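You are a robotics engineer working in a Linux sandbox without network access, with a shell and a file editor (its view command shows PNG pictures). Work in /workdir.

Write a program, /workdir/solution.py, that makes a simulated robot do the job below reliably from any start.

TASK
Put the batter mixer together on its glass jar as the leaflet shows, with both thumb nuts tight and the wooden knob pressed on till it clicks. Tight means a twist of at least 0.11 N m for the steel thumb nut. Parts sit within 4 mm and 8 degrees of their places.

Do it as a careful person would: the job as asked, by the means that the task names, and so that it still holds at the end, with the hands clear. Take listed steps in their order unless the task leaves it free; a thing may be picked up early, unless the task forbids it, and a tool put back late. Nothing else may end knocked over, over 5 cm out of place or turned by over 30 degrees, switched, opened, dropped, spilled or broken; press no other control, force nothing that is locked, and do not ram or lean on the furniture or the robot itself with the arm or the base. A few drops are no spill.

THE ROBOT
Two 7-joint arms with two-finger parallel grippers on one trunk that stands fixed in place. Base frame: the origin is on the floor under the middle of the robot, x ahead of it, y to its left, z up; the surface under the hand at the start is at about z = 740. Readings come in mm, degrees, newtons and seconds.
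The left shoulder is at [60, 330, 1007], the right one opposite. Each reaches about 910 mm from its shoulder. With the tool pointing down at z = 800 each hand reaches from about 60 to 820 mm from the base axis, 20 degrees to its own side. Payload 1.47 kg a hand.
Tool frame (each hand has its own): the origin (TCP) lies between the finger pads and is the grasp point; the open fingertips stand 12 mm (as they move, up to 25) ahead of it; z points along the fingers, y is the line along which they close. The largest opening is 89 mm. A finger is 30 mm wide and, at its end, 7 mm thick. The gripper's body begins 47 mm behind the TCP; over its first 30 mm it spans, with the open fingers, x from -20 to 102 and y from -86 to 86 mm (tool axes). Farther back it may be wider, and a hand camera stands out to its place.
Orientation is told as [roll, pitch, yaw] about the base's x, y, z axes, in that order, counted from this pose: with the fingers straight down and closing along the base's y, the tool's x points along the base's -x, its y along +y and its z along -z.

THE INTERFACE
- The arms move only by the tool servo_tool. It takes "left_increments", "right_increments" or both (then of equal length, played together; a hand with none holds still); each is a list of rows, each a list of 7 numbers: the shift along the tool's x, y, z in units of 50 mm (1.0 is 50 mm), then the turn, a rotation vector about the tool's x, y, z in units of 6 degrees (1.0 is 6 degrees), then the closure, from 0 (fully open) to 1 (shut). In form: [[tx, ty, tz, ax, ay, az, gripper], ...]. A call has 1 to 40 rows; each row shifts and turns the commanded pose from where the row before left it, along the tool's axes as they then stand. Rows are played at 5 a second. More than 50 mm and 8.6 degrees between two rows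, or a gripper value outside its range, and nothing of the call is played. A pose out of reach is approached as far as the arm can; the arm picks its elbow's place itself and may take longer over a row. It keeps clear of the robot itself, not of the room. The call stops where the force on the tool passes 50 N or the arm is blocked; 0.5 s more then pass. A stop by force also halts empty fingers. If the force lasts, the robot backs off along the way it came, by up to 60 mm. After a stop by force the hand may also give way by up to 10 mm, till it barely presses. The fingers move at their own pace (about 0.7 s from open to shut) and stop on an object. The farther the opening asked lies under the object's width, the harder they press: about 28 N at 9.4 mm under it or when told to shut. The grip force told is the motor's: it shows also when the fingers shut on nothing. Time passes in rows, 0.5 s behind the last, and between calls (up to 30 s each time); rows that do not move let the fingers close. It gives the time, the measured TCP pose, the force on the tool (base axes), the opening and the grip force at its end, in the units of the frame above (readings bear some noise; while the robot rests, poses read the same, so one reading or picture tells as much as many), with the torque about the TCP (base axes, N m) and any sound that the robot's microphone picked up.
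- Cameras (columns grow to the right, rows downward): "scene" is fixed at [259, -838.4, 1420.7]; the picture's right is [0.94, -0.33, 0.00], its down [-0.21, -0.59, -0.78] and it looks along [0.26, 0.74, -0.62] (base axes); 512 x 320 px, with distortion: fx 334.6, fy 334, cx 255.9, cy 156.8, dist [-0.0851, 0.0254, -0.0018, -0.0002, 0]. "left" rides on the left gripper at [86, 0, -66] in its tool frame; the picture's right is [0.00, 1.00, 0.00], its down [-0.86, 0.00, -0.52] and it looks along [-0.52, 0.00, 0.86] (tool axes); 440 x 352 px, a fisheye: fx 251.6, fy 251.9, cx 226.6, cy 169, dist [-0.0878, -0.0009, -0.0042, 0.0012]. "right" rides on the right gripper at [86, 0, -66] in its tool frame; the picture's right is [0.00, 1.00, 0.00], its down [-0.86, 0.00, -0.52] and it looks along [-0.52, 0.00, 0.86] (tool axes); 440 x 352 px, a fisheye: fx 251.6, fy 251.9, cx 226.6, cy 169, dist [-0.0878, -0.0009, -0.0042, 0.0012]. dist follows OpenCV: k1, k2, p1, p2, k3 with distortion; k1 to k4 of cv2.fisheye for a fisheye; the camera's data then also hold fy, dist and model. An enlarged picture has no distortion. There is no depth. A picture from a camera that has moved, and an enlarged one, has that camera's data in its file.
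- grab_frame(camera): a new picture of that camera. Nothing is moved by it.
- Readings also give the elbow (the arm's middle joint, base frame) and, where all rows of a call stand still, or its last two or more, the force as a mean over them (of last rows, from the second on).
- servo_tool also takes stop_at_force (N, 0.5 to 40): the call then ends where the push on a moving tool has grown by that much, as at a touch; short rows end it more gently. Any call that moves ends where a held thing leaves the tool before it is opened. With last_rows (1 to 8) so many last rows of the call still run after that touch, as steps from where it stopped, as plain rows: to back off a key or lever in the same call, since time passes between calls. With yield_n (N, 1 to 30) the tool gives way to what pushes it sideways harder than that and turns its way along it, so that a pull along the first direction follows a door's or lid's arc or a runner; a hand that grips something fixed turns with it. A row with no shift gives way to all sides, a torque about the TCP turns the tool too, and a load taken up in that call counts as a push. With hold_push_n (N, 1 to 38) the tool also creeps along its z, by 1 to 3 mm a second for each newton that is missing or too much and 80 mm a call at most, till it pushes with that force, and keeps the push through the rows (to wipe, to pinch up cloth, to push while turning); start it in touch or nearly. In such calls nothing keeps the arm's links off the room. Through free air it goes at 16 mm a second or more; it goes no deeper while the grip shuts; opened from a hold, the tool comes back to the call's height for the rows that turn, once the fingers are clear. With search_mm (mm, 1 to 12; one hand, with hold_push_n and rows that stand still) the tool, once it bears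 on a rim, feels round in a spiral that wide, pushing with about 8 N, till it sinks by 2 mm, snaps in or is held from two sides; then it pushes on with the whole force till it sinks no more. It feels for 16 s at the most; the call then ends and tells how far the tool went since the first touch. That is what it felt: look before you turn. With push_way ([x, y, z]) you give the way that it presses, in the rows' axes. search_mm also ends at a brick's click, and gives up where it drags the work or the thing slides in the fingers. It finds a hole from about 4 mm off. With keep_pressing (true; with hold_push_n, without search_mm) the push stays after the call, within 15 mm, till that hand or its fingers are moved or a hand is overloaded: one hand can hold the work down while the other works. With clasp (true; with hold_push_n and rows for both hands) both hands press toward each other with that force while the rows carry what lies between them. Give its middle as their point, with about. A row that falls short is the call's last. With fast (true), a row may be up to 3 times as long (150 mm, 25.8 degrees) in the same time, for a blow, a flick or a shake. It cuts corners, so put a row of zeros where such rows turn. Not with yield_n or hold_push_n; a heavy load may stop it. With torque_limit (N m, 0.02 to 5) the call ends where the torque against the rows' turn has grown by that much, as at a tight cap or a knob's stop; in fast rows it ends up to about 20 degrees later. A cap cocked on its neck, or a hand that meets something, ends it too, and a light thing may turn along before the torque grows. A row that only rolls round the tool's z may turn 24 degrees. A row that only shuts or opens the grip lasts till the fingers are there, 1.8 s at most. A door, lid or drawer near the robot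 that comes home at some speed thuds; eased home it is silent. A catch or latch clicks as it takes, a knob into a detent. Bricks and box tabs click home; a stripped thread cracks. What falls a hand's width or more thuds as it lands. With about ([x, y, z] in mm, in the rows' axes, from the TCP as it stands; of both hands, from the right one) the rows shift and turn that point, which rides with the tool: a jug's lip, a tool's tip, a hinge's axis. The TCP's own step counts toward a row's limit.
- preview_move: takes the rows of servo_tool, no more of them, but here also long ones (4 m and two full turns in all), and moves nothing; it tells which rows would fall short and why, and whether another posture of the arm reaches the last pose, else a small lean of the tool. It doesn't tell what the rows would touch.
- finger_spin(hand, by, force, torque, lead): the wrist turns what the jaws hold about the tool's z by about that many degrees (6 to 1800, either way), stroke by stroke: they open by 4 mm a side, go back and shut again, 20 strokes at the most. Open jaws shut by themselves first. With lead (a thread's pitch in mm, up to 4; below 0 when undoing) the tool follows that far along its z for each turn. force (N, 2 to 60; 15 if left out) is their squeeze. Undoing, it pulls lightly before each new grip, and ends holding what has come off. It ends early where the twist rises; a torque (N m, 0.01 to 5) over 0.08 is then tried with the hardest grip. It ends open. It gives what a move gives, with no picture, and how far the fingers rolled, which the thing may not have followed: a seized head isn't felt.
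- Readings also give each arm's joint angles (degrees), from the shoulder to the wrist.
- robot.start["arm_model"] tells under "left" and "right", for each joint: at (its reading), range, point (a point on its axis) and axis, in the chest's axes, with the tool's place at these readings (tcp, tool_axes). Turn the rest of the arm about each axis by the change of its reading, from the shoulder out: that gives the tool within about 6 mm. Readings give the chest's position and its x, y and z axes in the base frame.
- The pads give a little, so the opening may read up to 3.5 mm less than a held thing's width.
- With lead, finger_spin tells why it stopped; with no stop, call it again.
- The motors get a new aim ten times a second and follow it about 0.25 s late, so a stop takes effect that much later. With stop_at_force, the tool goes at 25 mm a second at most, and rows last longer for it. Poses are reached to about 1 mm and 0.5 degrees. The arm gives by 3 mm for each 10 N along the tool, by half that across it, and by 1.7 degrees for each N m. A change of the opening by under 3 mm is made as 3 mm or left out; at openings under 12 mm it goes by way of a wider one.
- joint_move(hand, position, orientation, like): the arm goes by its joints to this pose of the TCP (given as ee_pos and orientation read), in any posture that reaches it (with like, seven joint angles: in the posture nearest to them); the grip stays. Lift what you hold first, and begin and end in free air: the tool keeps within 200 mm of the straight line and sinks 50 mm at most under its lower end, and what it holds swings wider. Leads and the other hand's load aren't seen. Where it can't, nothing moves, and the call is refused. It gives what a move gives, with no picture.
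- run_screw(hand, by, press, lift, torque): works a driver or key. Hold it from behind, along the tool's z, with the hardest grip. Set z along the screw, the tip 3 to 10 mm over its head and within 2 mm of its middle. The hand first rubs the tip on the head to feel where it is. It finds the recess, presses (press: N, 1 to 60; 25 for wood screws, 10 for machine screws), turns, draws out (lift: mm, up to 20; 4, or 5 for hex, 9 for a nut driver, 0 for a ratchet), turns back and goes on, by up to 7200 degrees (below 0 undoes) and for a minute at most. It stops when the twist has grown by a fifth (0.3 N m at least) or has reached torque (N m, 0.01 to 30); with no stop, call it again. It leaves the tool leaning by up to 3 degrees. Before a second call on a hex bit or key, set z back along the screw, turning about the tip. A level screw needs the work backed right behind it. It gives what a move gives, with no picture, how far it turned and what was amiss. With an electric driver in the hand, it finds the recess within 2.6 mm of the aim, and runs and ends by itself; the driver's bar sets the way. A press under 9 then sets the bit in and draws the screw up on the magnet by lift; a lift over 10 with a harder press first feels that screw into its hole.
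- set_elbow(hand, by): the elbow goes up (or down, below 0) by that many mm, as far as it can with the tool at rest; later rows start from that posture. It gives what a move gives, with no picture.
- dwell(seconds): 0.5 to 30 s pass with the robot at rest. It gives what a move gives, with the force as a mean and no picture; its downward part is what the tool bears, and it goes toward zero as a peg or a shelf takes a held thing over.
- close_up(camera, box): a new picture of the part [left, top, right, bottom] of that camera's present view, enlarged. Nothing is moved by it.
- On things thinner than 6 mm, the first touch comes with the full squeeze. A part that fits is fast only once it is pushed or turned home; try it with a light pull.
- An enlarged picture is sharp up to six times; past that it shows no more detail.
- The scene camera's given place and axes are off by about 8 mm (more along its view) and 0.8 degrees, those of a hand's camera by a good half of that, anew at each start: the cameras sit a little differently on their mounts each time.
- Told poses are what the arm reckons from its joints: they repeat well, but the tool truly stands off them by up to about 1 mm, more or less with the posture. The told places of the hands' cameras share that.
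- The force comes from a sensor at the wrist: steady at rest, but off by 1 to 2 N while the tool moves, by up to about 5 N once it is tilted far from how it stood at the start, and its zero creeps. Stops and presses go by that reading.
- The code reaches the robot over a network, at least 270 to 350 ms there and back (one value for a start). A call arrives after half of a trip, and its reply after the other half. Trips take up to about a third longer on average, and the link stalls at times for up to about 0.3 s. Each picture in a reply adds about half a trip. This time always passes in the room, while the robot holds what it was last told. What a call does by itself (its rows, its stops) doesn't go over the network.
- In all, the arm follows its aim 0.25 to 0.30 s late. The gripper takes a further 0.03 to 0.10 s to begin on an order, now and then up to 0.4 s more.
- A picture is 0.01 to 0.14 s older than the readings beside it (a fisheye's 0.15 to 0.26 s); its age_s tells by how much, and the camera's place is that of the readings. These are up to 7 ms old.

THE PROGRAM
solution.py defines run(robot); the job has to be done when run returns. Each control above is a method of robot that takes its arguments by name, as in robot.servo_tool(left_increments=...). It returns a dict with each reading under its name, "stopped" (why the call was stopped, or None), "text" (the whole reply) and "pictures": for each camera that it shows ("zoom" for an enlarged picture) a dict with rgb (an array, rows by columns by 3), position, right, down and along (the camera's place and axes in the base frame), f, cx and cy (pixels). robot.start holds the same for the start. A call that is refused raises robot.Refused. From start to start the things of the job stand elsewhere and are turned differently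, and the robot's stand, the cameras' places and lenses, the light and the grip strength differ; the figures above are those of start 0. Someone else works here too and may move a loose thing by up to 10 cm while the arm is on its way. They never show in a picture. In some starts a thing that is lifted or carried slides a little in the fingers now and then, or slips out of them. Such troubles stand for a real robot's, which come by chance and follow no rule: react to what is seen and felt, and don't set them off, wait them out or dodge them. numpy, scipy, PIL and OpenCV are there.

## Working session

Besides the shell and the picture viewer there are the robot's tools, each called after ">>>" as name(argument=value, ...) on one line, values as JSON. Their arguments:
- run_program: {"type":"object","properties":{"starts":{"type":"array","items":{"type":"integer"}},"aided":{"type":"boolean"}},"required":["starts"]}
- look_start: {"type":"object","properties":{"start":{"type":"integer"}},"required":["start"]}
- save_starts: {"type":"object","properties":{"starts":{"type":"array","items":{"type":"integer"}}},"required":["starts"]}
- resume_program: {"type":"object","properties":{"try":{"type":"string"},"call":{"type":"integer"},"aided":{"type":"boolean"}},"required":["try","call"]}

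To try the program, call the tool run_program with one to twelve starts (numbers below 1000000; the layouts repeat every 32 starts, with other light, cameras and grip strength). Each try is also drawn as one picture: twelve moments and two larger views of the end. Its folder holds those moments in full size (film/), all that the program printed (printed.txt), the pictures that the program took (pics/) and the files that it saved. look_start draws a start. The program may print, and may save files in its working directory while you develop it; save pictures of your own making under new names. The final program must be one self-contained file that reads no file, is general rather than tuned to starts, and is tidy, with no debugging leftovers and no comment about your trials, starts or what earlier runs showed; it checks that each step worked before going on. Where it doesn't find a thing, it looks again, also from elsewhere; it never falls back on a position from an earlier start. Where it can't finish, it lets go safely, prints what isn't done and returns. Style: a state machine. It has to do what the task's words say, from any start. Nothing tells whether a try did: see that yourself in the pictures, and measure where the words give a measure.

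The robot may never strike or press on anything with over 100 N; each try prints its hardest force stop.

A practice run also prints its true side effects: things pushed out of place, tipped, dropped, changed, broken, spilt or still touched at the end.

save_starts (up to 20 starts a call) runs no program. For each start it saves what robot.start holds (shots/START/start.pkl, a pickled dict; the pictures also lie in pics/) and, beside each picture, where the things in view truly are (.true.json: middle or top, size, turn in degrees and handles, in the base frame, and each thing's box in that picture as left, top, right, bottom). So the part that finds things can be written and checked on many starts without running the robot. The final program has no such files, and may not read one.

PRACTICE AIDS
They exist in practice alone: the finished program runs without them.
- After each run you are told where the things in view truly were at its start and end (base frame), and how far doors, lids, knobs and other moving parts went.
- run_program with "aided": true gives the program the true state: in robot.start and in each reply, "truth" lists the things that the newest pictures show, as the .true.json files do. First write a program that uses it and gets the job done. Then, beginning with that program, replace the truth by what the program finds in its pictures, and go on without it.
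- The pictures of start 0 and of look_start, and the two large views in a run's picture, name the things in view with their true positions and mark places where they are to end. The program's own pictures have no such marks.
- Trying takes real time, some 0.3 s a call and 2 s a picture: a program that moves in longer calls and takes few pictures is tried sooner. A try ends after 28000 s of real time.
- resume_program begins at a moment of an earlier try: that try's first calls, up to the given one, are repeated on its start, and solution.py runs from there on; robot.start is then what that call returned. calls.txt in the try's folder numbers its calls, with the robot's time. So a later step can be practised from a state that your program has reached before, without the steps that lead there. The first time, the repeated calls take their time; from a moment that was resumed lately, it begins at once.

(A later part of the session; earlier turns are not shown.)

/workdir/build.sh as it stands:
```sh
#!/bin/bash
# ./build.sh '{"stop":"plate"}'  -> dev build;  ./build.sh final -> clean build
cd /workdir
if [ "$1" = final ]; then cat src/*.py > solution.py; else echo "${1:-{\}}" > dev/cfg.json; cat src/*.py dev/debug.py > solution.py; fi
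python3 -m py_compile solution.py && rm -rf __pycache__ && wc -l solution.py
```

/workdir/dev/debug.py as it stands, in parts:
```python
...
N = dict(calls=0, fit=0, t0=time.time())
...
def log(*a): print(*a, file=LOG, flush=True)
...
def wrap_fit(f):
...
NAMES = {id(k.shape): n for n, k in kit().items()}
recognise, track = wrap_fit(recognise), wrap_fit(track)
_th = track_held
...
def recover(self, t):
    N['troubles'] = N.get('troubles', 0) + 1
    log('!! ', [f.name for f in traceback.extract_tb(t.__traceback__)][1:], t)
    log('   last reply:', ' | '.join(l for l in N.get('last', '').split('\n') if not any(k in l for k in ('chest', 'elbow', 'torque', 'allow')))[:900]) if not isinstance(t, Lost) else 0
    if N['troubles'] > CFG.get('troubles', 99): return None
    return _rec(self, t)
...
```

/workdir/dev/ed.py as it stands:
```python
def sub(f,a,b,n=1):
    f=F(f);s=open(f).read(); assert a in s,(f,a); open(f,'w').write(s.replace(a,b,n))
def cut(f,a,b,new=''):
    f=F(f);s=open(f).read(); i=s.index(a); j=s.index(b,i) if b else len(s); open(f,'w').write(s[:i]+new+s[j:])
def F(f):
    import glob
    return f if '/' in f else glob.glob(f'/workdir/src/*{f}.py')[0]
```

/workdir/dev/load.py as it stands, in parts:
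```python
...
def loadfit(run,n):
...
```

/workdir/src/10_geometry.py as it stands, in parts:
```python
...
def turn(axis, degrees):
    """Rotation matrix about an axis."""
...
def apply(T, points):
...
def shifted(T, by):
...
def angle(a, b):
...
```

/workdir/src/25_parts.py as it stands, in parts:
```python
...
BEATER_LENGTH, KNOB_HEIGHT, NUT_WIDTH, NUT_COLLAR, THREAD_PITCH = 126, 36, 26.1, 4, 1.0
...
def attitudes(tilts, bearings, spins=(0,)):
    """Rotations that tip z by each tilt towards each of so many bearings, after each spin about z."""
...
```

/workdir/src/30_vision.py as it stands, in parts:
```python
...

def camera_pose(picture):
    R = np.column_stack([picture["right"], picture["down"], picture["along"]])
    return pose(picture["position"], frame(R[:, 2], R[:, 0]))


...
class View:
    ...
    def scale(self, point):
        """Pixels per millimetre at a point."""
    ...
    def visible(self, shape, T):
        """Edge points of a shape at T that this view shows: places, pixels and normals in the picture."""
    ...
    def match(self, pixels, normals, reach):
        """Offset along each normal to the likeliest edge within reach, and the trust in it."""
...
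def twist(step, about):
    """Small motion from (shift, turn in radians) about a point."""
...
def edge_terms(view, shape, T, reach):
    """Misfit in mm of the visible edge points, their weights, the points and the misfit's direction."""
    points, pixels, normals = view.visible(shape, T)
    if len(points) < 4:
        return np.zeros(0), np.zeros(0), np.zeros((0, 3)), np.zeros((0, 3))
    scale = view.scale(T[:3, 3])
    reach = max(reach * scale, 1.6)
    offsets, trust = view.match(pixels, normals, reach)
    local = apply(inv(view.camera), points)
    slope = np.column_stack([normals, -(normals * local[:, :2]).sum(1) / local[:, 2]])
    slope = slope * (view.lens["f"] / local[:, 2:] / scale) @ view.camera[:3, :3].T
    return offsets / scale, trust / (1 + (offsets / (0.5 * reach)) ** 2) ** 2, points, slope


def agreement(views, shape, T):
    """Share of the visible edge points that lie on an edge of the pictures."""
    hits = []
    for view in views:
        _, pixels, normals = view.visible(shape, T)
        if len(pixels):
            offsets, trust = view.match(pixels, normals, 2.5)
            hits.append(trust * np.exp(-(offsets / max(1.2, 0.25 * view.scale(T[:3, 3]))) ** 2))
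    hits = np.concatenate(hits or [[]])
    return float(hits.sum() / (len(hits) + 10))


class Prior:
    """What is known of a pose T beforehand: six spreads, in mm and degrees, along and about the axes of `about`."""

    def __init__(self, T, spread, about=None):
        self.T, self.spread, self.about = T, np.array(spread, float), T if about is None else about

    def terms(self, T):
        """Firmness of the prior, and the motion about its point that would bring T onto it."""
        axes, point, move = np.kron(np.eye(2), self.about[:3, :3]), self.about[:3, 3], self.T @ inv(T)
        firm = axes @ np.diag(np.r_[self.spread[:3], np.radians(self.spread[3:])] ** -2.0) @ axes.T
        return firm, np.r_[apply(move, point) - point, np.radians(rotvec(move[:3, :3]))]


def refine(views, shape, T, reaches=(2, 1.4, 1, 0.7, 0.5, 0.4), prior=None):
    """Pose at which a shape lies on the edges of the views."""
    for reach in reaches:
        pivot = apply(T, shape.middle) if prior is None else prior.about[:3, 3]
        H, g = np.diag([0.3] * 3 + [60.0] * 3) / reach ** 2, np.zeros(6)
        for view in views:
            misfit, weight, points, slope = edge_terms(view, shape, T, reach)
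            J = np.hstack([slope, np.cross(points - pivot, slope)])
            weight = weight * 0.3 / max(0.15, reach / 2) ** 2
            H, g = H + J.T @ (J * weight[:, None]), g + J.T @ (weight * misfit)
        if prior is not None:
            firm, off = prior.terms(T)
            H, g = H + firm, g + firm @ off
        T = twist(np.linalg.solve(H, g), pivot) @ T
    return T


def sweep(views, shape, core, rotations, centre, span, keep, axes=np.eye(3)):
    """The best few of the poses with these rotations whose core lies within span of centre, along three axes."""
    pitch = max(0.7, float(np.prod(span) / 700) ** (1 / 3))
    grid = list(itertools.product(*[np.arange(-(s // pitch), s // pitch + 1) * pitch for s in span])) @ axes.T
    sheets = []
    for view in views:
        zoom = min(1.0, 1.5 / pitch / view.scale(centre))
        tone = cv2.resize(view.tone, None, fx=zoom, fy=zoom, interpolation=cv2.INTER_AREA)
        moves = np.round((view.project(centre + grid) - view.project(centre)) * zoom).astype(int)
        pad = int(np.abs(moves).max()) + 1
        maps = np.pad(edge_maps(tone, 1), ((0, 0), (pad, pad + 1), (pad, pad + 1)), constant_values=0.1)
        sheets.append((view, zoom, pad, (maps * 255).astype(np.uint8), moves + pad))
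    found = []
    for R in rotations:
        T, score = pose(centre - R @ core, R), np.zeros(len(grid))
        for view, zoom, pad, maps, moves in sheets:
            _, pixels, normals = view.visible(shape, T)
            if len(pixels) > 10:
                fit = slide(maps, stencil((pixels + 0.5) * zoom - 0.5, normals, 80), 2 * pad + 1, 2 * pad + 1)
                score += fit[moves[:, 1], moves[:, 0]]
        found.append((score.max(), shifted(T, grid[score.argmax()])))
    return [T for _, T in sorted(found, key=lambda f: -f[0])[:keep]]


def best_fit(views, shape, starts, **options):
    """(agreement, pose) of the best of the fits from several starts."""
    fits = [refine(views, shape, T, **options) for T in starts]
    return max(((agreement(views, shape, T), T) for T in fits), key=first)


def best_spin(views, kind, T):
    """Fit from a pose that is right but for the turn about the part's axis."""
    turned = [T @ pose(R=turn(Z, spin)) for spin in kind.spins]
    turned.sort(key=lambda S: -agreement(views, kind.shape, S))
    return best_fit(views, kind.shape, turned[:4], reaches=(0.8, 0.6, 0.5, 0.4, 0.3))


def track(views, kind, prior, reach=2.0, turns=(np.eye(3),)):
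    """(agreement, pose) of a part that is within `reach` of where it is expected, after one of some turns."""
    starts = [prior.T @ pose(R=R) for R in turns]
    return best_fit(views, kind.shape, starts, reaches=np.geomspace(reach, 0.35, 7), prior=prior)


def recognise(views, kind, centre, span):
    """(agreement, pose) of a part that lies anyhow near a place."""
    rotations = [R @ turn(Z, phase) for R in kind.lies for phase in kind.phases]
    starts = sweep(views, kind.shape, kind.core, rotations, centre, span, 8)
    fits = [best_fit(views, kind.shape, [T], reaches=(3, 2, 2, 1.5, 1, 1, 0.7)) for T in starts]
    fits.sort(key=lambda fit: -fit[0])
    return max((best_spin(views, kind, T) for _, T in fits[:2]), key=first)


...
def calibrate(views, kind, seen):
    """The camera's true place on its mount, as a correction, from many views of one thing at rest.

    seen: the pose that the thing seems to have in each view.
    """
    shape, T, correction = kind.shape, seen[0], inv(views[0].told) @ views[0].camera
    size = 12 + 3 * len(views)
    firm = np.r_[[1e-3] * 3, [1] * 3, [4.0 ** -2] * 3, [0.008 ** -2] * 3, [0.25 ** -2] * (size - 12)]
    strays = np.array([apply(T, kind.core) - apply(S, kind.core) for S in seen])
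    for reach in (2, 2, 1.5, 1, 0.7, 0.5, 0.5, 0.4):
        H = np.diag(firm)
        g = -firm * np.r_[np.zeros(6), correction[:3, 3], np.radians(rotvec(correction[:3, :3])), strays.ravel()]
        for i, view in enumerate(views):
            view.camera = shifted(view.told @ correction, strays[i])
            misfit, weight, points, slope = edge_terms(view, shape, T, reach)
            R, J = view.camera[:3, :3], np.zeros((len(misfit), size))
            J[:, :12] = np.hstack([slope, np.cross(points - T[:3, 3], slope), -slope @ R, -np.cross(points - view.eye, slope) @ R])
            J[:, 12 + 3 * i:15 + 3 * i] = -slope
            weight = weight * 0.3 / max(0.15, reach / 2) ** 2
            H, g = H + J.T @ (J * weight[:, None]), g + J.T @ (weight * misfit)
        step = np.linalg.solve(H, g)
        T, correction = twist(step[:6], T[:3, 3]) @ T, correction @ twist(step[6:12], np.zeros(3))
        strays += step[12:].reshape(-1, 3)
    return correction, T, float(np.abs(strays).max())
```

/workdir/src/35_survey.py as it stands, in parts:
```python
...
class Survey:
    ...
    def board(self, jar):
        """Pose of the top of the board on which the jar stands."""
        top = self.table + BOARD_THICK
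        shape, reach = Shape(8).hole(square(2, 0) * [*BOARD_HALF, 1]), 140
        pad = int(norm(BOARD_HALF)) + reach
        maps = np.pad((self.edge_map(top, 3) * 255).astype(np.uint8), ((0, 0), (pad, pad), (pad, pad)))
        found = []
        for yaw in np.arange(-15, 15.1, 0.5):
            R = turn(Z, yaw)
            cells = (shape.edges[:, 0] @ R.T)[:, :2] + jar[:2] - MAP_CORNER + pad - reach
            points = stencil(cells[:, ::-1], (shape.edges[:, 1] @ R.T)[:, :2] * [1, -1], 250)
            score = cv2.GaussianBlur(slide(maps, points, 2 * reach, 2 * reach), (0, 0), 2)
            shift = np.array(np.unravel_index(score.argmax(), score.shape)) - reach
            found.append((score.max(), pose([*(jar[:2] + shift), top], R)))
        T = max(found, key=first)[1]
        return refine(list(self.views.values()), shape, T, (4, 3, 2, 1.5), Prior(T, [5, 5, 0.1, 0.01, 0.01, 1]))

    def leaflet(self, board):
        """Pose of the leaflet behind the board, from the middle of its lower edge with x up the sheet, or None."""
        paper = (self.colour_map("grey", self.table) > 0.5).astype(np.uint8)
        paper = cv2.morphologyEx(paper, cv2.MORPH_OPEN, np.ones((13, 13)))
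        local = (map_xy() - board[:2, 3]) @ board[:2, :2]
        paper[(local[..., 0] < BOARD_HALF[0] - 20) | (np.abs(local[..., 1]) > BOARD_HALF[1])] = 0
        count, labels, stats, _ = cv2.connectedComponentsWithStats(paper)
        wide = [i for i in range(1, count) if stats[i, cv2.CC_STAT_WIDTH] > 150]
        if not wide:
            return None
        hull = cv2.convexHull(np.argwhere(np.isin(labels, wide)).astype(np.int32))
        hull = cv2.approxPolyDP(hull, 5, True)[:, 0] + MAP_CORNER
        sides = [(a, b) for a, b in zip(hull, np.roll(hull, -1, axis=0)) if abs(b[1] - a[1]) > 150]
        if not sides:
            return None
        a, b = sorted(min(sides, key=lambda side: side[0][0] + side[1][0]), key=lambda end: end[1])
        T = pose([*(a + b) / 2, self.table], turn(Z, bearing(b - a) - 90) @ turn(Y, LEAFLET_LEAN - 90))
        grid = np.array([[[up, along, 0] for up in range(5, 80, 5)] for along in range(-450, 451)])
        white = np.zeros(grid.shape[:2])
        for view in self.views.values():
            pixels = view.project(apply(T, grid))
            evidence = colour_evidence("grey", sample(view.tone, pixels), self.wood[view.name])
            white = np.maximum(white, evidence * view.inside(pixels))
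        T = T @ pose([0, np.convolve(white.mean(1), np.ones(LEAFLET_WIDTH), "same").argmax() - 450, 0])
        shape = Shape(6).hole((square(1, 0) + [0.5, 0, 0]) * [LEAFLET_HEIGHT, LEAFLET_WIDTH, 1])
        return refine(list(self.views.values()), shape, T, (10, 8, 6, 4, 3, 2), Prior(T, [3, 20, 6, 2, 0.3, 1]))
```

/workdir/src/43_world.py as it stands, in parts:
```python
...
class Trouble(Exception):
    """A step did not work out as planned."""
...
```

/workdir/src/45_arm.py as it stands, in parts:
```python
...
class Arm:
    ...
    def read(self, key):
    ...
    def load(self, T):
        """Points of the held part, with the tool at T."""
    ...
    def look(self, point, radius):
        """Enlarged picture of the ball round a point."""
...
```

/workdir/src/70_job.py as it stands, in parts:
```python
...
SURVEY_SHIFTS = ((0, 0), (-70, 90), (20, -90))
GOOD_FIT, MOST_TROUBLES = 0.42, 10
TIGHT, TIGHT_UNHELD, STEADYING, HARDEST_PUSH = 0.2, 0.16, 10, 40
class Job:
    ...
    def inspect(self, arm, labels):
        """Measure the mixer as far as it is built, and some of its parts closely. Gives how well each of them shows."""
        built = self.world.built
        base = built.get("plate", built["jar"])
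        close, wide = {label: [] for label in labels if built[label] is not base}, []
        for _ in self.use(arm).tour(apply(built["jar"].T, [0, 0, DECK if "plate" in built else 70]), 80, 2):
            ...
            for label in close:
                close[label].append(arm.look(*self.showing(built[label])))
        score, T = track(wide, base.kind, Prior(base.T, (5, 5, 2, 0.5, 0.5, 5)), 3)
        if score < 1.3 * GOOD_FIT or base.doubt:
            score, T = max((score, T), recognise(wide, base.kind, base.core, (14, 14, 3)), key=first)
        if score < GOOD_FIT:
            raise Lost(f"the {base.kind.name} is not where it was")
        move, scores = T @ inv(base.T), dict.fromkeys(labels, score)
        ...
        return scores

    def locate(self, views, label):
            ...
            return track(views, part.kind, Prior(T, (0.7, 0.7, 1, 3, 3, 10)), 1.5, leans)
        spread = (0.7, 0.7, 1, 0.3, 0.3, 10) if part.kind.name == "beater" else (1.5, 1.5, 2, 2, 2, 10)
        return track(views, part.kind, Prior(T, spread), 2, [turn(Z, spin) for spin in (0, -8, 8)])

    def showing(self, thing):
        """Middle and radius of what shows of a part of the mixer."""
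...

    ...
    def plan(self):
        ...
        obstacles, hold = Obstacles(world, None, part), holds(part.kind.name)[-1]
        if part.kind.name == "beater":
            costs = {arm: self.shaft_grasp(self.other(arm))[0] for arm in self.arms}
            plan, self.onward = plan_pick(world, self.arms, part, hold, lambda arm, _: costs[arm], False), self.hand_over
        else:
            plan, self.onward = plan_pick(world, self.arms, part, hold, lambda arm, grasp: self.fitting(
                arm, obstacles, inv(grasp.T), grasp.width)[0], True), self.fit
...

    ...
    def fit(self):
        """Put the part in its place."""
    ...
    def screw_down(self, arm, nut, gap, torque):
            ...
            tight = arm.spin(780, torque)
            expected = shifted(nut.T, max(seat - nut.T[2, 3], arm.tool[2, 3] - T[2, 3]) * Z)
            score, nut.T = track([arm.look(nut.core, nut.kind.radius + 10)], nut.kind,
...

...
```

View /workdir/dev/m.png

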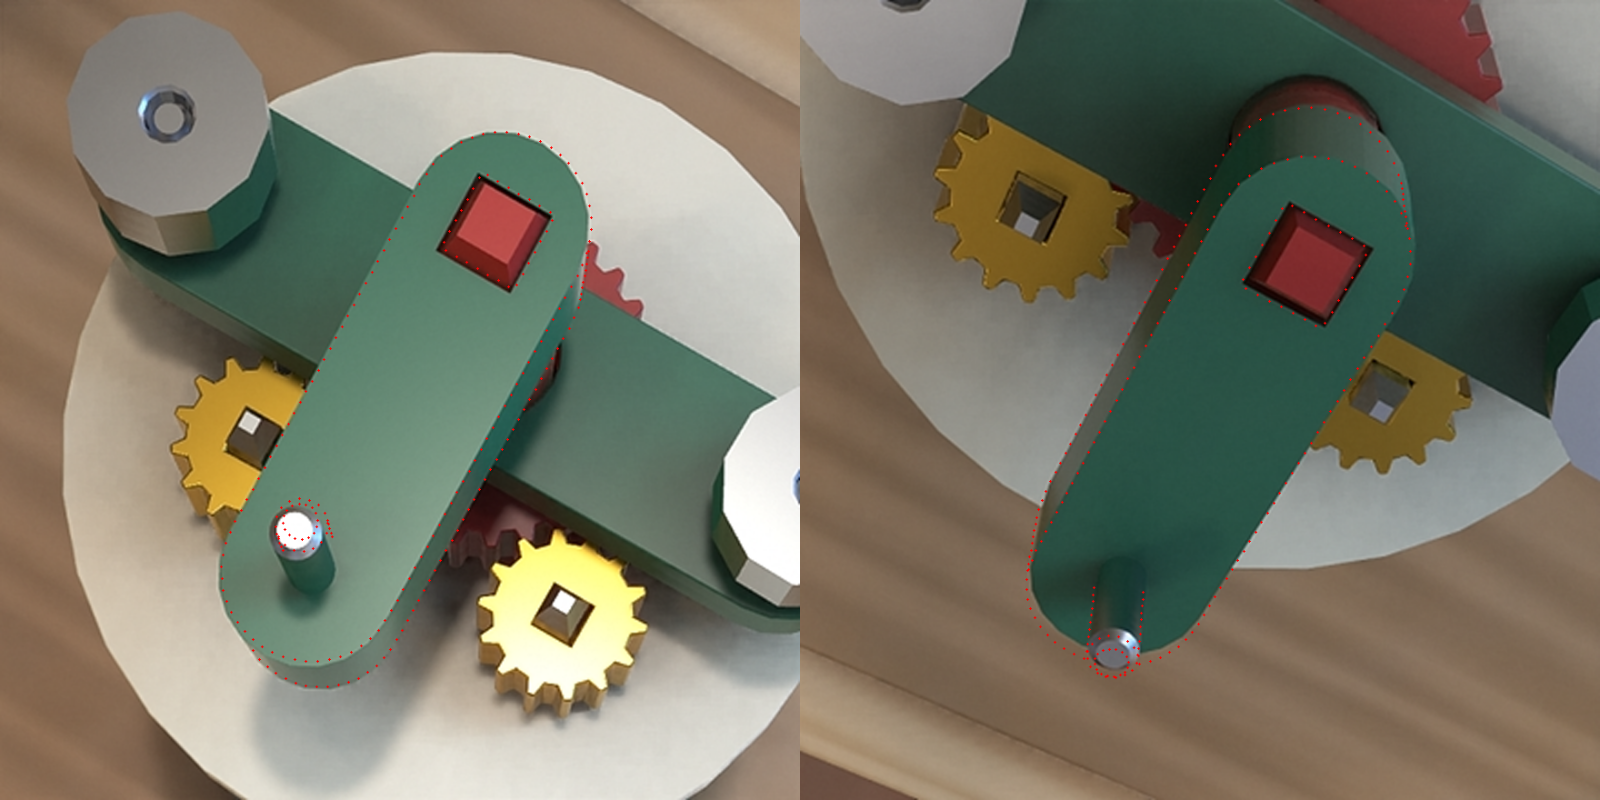

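```bash
cd /workdir && cp -r src /tmp/src_029 && cat > /tmp/e.py <<'EOF'
exec(open('/workdir/dev/ed.py').read())
cut('vision','def agreement(','class Prior:','''def agreement(views, shape, T, strays=None):
    """Share of the visible edge points that lie on an edge of the pictures."""
    hits = []
    for i, view in enumerate(views):
        _, pixels, normals = view.visible(shape, T if strays is None else shifted(T, strays[i]))
        if len(pixels):
            offsets, trust = view.match(pixels, normals, 2.5)
            hits.append(trust * np.exp(-(offsets / max(1.2, 0.25 * view.scale(T[:3, 3]))) ** 2))
    hits = np.concatenate(hits or [[]])
    return float(hits.sum() / (len(hits) + 10))


''')
cut('vision','def refine(','def sweep(','''def refine(views, shape, T, reaches, prior=None):
    """(agreement, pose) at which a shape lies on the edges of the views; each camera's place may stray a little."""
    strays = np.zeros((len(views), 3))
    steady = (STRAY if len(views) > 1 else 0.01) ** -2
    for reach in reaches:
        pivot = apply(T, shape.middle) if prior is None else prior.about[:3, 3]
        H = np.diag([0.3 / reach ** 2] * 3 + [60 / reach ** 2] * 3 + [steady] * strays.size)
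        g = np.r_[np.zeros(6), -steady * strays.ravel()]
        for i, view in enumerate(views):
            misfit, weight, points, slope = edge_terms(view, shape, shifted(T, strays[i]), reach)
            J = np.zeros((len(misfit), len(g)))
            J[:, :6], J[:, 6 + 3 * i:9 + 3 * i] = np.hstack([slope, np.cross(points - pivot, slope)]), slope
            H, g = H + J.T @ (J * weight[:, None]), g + J.T @ (weight * misfit)
        if prior is not None:
            firm, off = prior.terms(T)
            H[:6, :6] += firm
            g[:6] += firm @ off
        step = np.linalg.solve(H, g)
        T, strays = twist(step[:6], pivot) @ T, strays + step[6:].reshape(-1, 3)
    return agreement(views, shape, T, strays), T


''')
sub('vision','''    scale = view.scale(T[:3, 3])
    reach = max(reach * scale, 1.6)
''','''    scale, firm = view.scale(T[:3, 3]), 0.3 / max(0.15, reach / 2) ** 2
    reach = max(reach * scale, 1.6)
''')
sub('vision','return offsets / scale, trust / (1','return offsets / scale, firm * trust / (1')
sub('vision','''            weight = weight * 0.3 / max(0.15, reach / 2) ** 2
''','')
cut('vision','def best_fit(','def best_spin(','''def best_fit(views, shape, starts, reaches, prior=None):
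    """(agreement, pose) of the best of the fits from several starts."""
    return max((refine(views, shape, T, reaches, prior) for T in starts), key=first)


''')
sub('vision','turned[:4], reaches=(0.8,','turned[:4], (0.8,')
sub('vision','''    return best_fit(views, kind.shape, starts, reaches=np.geomspace(reach, 0.35, 7), prior=prior)
''','''    return best_fit(views, kind.shape, starts, np.geomspace(reach, 0.35, 7), prior)


def seek(views, kind, prior, turns, span=(3, 3, 4)):
    """As track, for a part that may be farther off."""
    starts = sweep(views, kind.shape, kind.core, [prior.T[:3, :3] @ R for R in turns], apply(prior.T, kind.core), span, 4)
    return best_fit(views, kind.shape, [prior.T, *starts], np.geomspace(1.5, 0.35, 8), prior)
''')
sub('vision','fits = [best_fit(views, kind.shape, [T], reaches=(3, 2, 2, 1.5, 1, 1, 0.7)) for T in starts]','fits = [refine(views, kind.shape, T, (3, 2, 2, 1.5, 1, 1, 0.7)) for T in starts]')
sub('vision','[0.25 ** -2] * (size - 12)','[STRAY ** -2] * (size - 12)')
sub('vision','''vision

def camera_pose''','''vision

STRAY = 0.25


def camera_pose''')
sub('survey','Prior(T, [5, 5, 0.1, 0.01, 0.01, 1]))','Prior(T, [5, 5, 0.1, 0.01, 0.01, 1]))[1]')
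sub('survey','Prior(T, [3, 20, 6, 2, 0.3, 1]))','Prior(T, [3, 20, 6, 2, 0.3, 1]))[1]')
EOF
python3 /tmp/e.py && cat > /tmp/a.py <<'EOF'
exec(open('/workdir/dev/load.py').read())
import re
for run in ['023','024','026','029']:
    d=sorted(glob.glob(f'/workdir/runs/{run}*'))[-1]
    for l in open(d+'/log.txt'):
        m=re.match(r'\s*fit(\d+) (locate|inspect|identify|find) (\w) ([a-z ]+) a=',l)
        if not m: continue
        try: V,k,p,a,sc,T=loadfit(run,int(m[1]))
        except Exception as e: print(run,m[1],e); continue
        t=time.time()
        if not isinstance(p,Prior): s2,T2=recognise(V,k,p,*a)
        elif k.name=='beater': s2,T2=track(V,k,p,*a)
        else: s2,T2=seek(V,k,p,[turn(Z,s) for s in (0,-4,4,-8,8)])
        print(run,m[1],m[2],k.name,'%.2f -> %.2f'%(sc,s2),apply(T2,k.core),apply(T2,k.core)-apply(T,k.core),'tilt %.1f %.1f'%(angle(T[:3,2],Z),angle(T2[:3,2],Z)),'%.1fs'%(time.time()-t))
EOF
python3 /tmp/a.py
```

```text
023 44 inspect jar 0.68 -> 0.69 [565.43 -79.87 764.01] [-0.06  0.05  0.09] tilt 0.2 0.2 0.6s
023 45 locate beater 0.50 -> 0.50 [549.34 -55.15 823.75] [-0.02 -0.04  0.05] tilt 0.7 0.8 0.8s
023 46 locate beater 0.53 -> 0.53 [ 549.15 -106.67  823.53] [0.04 0.07 0.06] tilt 0.5 0.5 0.8s
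023 48 inspect plate 0.71 -> 0.73 [565.73 -79.87 867.68] [ 0.05  0.02 -0.19] tilt 0.1 0.1 0.4sTraceback (most recent call last):
  File "/tmp/a.py", line 11, in <module>
    if not isinstance(p,Prior): s2,T2=recognise(V,k,p,*a)
                                      ~~~~~~~~~^^^^^^^^^^
TypeError: recognise() missing 1 required positional argument: 'span'
```

```bash
cd /workdir && sed -i 's/recognise(V,k,p,\*a)/recognise(V,k,p,*(a or [(14,14,16)]))/' /tmp/a.py && python3 /tmp/a.py
```

```text
023 44 inspect jar 0.68 -> 0.69 [565.43 -79.87 764.01] [-0.06  0.05  0.09] tilt 0.2 0.2 0.6s
023 45 locate beater 0.50 -> 0.50 [549.34 -55.15 823.75] [-0.02 -0.04  0.05] tilt 0.7 0.8 0.8s
023 46 locate beater 0.53 -> 0.53 [ 549.15 -106.67  823.53] [0.04 0.07 0.06] tilt 0.5 0.5 0.8s
023 48 inspect plate 0.71 -> 0.73 [565.73 -79.87 867.68] [ 0.05  0.02 -0.19] tilt 0.1 0.1 0.4s
023 49 find brass gear 0.83 -> 0.85 [ 629.38 -327.42  758.12] [ 0.01 -0.    0.11] tilt 0.4 0.3 1.9s
023 50 find brass gear 0.83 -> 0.83 [ 610.46 -276.47  757.69] [-0.05  0.03 -0.13] tilt 0.8 0.8 2.1s
023 53 inspect plate 0.69 -> 0.72 [565.72 -79.65 867.61] [-0.01 -0.01 -0.29] tilt 0.2 0.1 0.5s
023 54 locate beater 0.49 -> 0.54 [549.35 -54.29 823.2 ] [-0.05  0.02  0.02] tilt 0.0 0.0 0.2s
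023 56 inspect plate 0.72 -> 0.73 [565.92 -79.81 867.58] [-0.03  0.02 -0.2 ] tilt 0.1 0.1 0.4s
023 57 locate brass gear 0.66 -> 0.79 [549.96 -54.04 873.85] [0.02 0.01 0.11] tilt 0.2 0.4 0.3s
023 58 find brass gear 0.12 -> 0.12 [ 597.06 -291.68  771.51] [-0.01 -0.01 -0.04] tilt 63.3 63.3 2.1s
024 58 find brass gear 0.15 -> 0.12 [ 596.9  -290.28  772.85] [-0.01 -0.01 -0.03] tilt 63.0 63.0 2.4s
024 59 find brass gear 0.78 -> 0.86 [ 680.74 -347.51  757.91] [-0.06 -0.   -0.02] tilt 0.8 0.4 2.4s
024 62 inspect plate 0.59 -> 0.72 [565.82 -79.89 867.74] [-0.12 -0.02 -0.91] tilt 0.1 0.1 0.6s
024 63 locate beater 0.40 -> 0.39 [ 549.67 -106.22  824.09] [-0.01  0.01  0.02] tilt 0.0 0.0 0.2s
024 65 inspect plate 0.70 -> 0.74 [565.87 -79.53 867.55] [ 0.03 -0.04 -0.31] tilt 0.1 0.0 0.6s
024 66 locate brass gear 0.76 -> 0.76 [ 549.56 -105.8   873.77] [ 0.05 -0.03 -0.08] tilt 0.3 0.1 0.4s
024 67 find red gear 0.77 -> 0.83 [ 580.56 -392.44  761.13] [-0.01  0.04 -0.08] tilt 0.1 0.1 2.6s
024 68 find bridge 0.74 -> 0.76 [ 570.85 -280.63  763.63] [-0.04  0.21 -0.41] tilt 0.8 0.5 0.8s
024 71 inspect plate 0.63 -> 0.74 [566.01 -80.08 867.46] [0.13 0.06 0.07] tilt 0.1 0.1 0.6s
024 73 inspect plate 0.74 -> 0.76 [566.48 -79.9  867.41] [-0.02  0.02 -0.25] tilt 0.1 0.1 0.6s
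024 74 locate red gear 0.66 -> 0.70 [575.64 -80.23 876.82] [ 0.01 -0.03  0.36] tilt 0.0 0.0 0.6s
024 75 find bridge 0.70 -> 0.85 [ 570.11 -280.09  763.3 ] [-0.02  0.03  0.34] tilt 0.8 1.7 0.8s
024 78 inspect plate 0.73 -> 0.77 [566.27 -80.02 867.4 ] [ 0.05  0.09 -0.23] tilt 0.2 0.1 0.6s
024 80 inspect plate 0.75 -> 0.76 [566.03 -80.09 867.2 ] [-0.01 -0.01 -0.14] tilt 0.2 0.1 0.6s
024 81 locate bridge 0.72 -> 0.73 [574.79 -79.83 884.41] [0.   0.05 0.1 ] tilt 0.7 0.7 0.5s
024 82 find thumb nut 0.60 -> 0.79 [ 684.17 -435.75  759.74] [ 0.13 -0.09  0.45] tilt 0.2 0.0 1.8s
024 85 inspect plate 0.75 -> 0.77 [566.45 -79.82 867.65] [ 0.05  0.   -0.14] tilt 0.0 0.0 0.6s
026 87 inspect plate 0.79 -> 0.79 [566.62 -79.86 867.87] [-0.03  0.01 -0.05] tilt 0.2 0.1 0.6s
026 88 locate thumb nut 0.63 -> 0.85 [576.18 -29.88 903.53] [-0.02  0.08  0.66] tilt 0.3 0.3 0.4s
026 94 inspect plate 0.13 -> 0.77 [563.03 -82.38 867.68] [-2.83 -2.1   1.29] tilt 0.2 0.1 0.6s
026 95 inspect plate 0.69 -> 0.77 [563.03 -82.38 867.67] [-0.02 -0.11 -0.4 ] tilt 0.1 0.1 1.5s
026 96 locate thumb nut 0.78 -> 0.86 [578.44 -34.49 897.55] [ 0.03 -0.05  0.12] tilt 0.3 0.0 0.4s
026 97 identify thumb nut 0.69 -> 0.82 [ 548.21 -495.23  760.17] [ 0.04 -0.01  0.29] tilt 0.2 0.1 1.8s
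026 100 inspect plate 0.80 -> 0.81 [562.91 -82.68 867.51] [-0.02 -0.01  0.01] tilt 0.1 0.1 0.6s
026 102 inspect plate 0.81 -> 0.82 [562.75 -82.38 867.55] [ 0.01 -0.03 -0.15] tilt 0.3 0.2 0.7s
026 103 locate thumb nut 0.58 -> 0.84 [ 564.69 -133.32  902.86] [-0.27 -0.1   0.49] tilt 0.6 0.4 0.4s
026 109 inspect plate 0.77 -> 0.81 [561.45 -82.4  867.38] [-0.02  0.01 -0.24] tilt 0.3 0.1 0.6s
026 110 locate thumb nut 0.66 -> 0.86 [ 561.52 -132.84  897.22] [0.04 0.16 0.28] tilt 0.4 0.3 0.4s
026 111 identify crank 0.73 -> 0.81 [395.92   2.18 761.33] [-0.09 -0.04  0.49] tilt 0.3 0.1 1.6s
026 114 inspect plate 0.78 -> 0.81 [560.63 -81.75 867.81] [-0.01  0.02  0.34] tilt 0.4 0.1 0.7s
026 115 locate red gear 0.69 -> 0.70 [569.58 -83.05 876.48] [-0.06  0.11  0.3 ] tilt 0.1 0.1 0.7s
026 117 inspect plate 0.71 -> 0.79 [560.84 -81.67 867.99] [-0.03 -0.09  0.38] tilt 0.3 0.0 0.6s
026 118 locate crank 0.61 -> 0.76 [573.72 -60.58 914.7 ] [0.05 0.17 0.53] tilt 2.1 2.4 0.5s
026 119 identify knob 0.13 -> 0.13 [306.99 455.5  777.28] [ 0.05 -0.11  0.01] tilt 16.1 15.9 1.2s
026 120 identify stand 0.11 -> 0.11 [309.06 455.16 770.25] [ 0.09  0.01 -0.24] tilt 5.4 5.7 0.1s
026 121 identify knob 0.77 -> 0.77 [ 487.15 -346.96  764.05] [-0.01  0.    0.  ] tilt 79.9 79.9 1.2s
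026 122 identify stand 0.14 -> 0.14 [ 493.41 -339.36  760.8 ] [ 0.06 -0.01  0.12] tilt 5.5 5.6 0.1s
026 125 inspect plate 0.73 -> 0.77 [561.5  -82.3  867.59] [ 0.01  0.01 -0.35] tilt 0.3 0.1 0.6s
026 126 locate crank 0.76 -> 0.84 [574.43 -61.01 914.98] [-0.08  0.02  0.28] tilt 2.2 2.2 0.5s
026 128 inspect plate 0.78 -> 0.81 [561.38 -82.35 867.43] [ 0.01  0.03 -0.31] tilt 0.3 0.3 0.6s
026 129 locate knob 0.71 -> 0.82 [578.57 -37.68 939.44] [-0.08 -0.05  0.19] tilt 2.7 2.6 0.4s
026 130 inspect plate 0.77 -> 0.81 [561.71 -82.28 867.5 ] [ 0.01  0.04 -0.17] tilt 0.3 0.1 0.6s
026 131 locate knob 0.76 -> 0.83 [578.93 -37.59 938.24] [-0.08  0.01  0.23] tilt 2.6 2.6 0.4s
026 132 inspect plate 0.79 -> 0.80 [561.56 -81.85 868.54] [-0.01  0.    0.05] tilt 0.1 0.2 0.6s
026 133 locate knob 0.79 -> 0.80 [578.74 -37.54 938.89] [-0.03 -0.04  0.09] tilt 2.5 2.5 0.4s
029 92 inspect plate 0.74 -> 0.76 [566.64 -78.73 867.97] [-0.01 -0.03  0.18] tilt 0.2 0.1 0.5s
029 93 locate thumb nut 0.69 -> 0.74 [575.37 -28.53 897.32] [ 0.04 -0.05  0.54] tilt 0.4 0.3 0.4s
029 94 identify thumb nut 0.67 -> 0.84 [ 548.47 -495.34  760.1 ] [ 0.05 -0.15  0.15] tilt 0.3 0.1 1.8s
029 97 inspect plate 0.69 -> 0.79 [567.7  -79.2  867.33] [ 0.03 -0.01 -0.37] tilt 0.4 0.4 0.6s
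029 99 inspect plate 0.80 -> 0.84 [567.99 -79.38 867.58] [-0.05  0.01 -0.28] tilt 0.1 0.1 0.6s
029 100 locate thumb nut 0.78 -> 0.86 [ 577.27 -129.19  903.34] [-0.05  0.08  0.32] tilt 0.3 0.3 0.4s
029 102 inspect plate 0.71 -> 0.78 [568.35 -80.55 867.65] [-0.02  0.02 -0.35] tilt 0.2 0.2 0.6s
029 103 locate thumb nut 0.74 -> 0.85 [ 577.63 -130.4   901.39] [-0.    0.02  0.47] tilt 0.3 0.3 0.4s
029 105 inspect plate 0.74 -> 0.81 [568.85 -81.38 867.69] [-0.07 -0.03 -0.38] tilt 0.1 0.2 0.6s
029 106 locate thumb nut 0.82 -> 0.85 [ 577.75 -131.11  899.17] [-0.01  0.05  0.2 ] tilt 0.5 0.5 0.4s
029 108 inspect plate 0.64 -> 0.78 [568.56 -82.01 867.81] [-0.06  0.15 -0.38] tilt 0.3 0.1 0.6s
029 109 locate thumb nut 0.45 -> 0.81 [ 577.99 -131.66  897.62] [0.11 0.22 0.25] tilt 0.4 0.3 0.4s
029 110 identify crank 0.68 -> 0.79 [396.25   1.78 761.65] [-0.01 -0.09  0.63] tilt 0.1 0.1 1.6s
029 113 inspect plate 0.77 -> 0.81 [568.55 -82.17 867.52] [-0.03  0.04 -0.3 ] tilt 0.2 0.1 0.7s
029 114 locate red gear 0.72 -> 0.73 [577.27 -81.84 876.83] [ 0.01 -0.04  0.06] tilt 0.1 0.0 0.6s
029 116 inspect plate 0.73 -> 0.81 [568.9  -82.22 867.69] [-0.09  0.01 -0.54] tilt 0.3 0.1 0.6s
029 117 locate crank 0.73 -> 0.82 [554.44 -81.68 915.03] [0.02 0.02 0.04] tilt 2.3 2.4 0.5s
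029 118 identify knob 0.76 -> 0.78 [ 487.16 -347.16  764.02] [-0.02  0.04 -0.18] tilt 79.8 79.8 1.3s
029 119 identify stand 0.19 -> 0.19 [ 482.04 -350.33  763.5 ] [ 0.01 -0.02  0.1 ] tilt 6.5 6.6 0.1s
029 122 inspect plate 0.74 -> 0.82 [568.67 -82.03 867.99] [-0.03 -0.01 -0.21] tilt 0.4 0.3 0.7s
029 123 locate crank 0.46 -> 0.82 [554.55 -81.76 914.85] [ 0.09 -0.02 -1.07] tilt 0.9 2.6 0.6s
029 125 inspect plate 0.67 -> 0.80 [569.36 -82.01 868.44] [-0.08 -0.11  0.55] tilt 0.6 0.1 0.7s
029 126 locate knob 0.11 -> 0.79 [530.78 -82.72 939.41] [-1.28 -1.   -1.29] tilt 0.4 2.7 0.5s
```

```bash
cd /workdir && cat > /tmp/e.py <<'EOF'
exec(open('/workdir/dev/ed.py').read())
sub('job','''        score, T = track(wide, base.kind, Prior(base.T, (5, 5, 2, 0.5, 0.5, 5)), 3)
''','''        score, T = seek(wide, base.kind, Prior(base.T, (5, 5, 2, 0.5, 0.5, 5)), SMALL_TURNS)
''')
cut('job','''        spread = (0.7, 0.7, 1, 0.3, 0.3, 10) if''','''    def showing(''','''        if part.kind.name == "beater":
            return track(views, part.kind, Prior(T, (0.7, 0.7, 1, 0.3, 0.3, 10)), 2, SMALL_TURNS)
        return seek(views, part.kind, Prior(T, (1.5, 1.5, 2, 2, 2, 10)), SMALL_TURNS)

''')
sub('job','''GOOD_FIT, MOST''','''SMALL_TURNS = attitudes([0], 1, (0, -4, 4, -8, 8))
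GOOD_FIT, MOST''')
cut('job','''            expected = shifted(nut.T, max(seat''','''            if score < GOOD_FIT:
                raise Trouble("the thumb nut does not show''','''            expected = Prior(shifted(nut.T, max(seat - nut.T[2, 3], -2 * THREAD_PITCH) * Z), (1, 1, 2, 2, 2, 20))
            view = arm.look(nut.core, nut.kind.radius + 10)
            score, nut.T = seek([view], nut.kind, expected, attitudes([0], 1, nut.kind.spins))
''')
sub('/workdir/dev/debug.py','recognise, track = wrap_fit(recognise), wrap_fit(track)','recognise, track, seek = wrap_fit(recognise), wrap_fit(track), wrap_fit(seek)')
cut('/workdir/dev/debug.py',"    log('   last reply:'","    if N['troubles'] >")
sub('/workdir/dev/debug.py',"        extra = ","        extra = ") if 0 else 0
EOF
python3 /tmp/e.py && ./build.sh '{"troubles":6}' && df -h /workdir | tail -1 && du -sh runs/029_start0 runs
```

```text
2155 solution.py
/dev/vda        252G  2.1G   80G   3% /
58M	runs/029_start0
633M	runs
```

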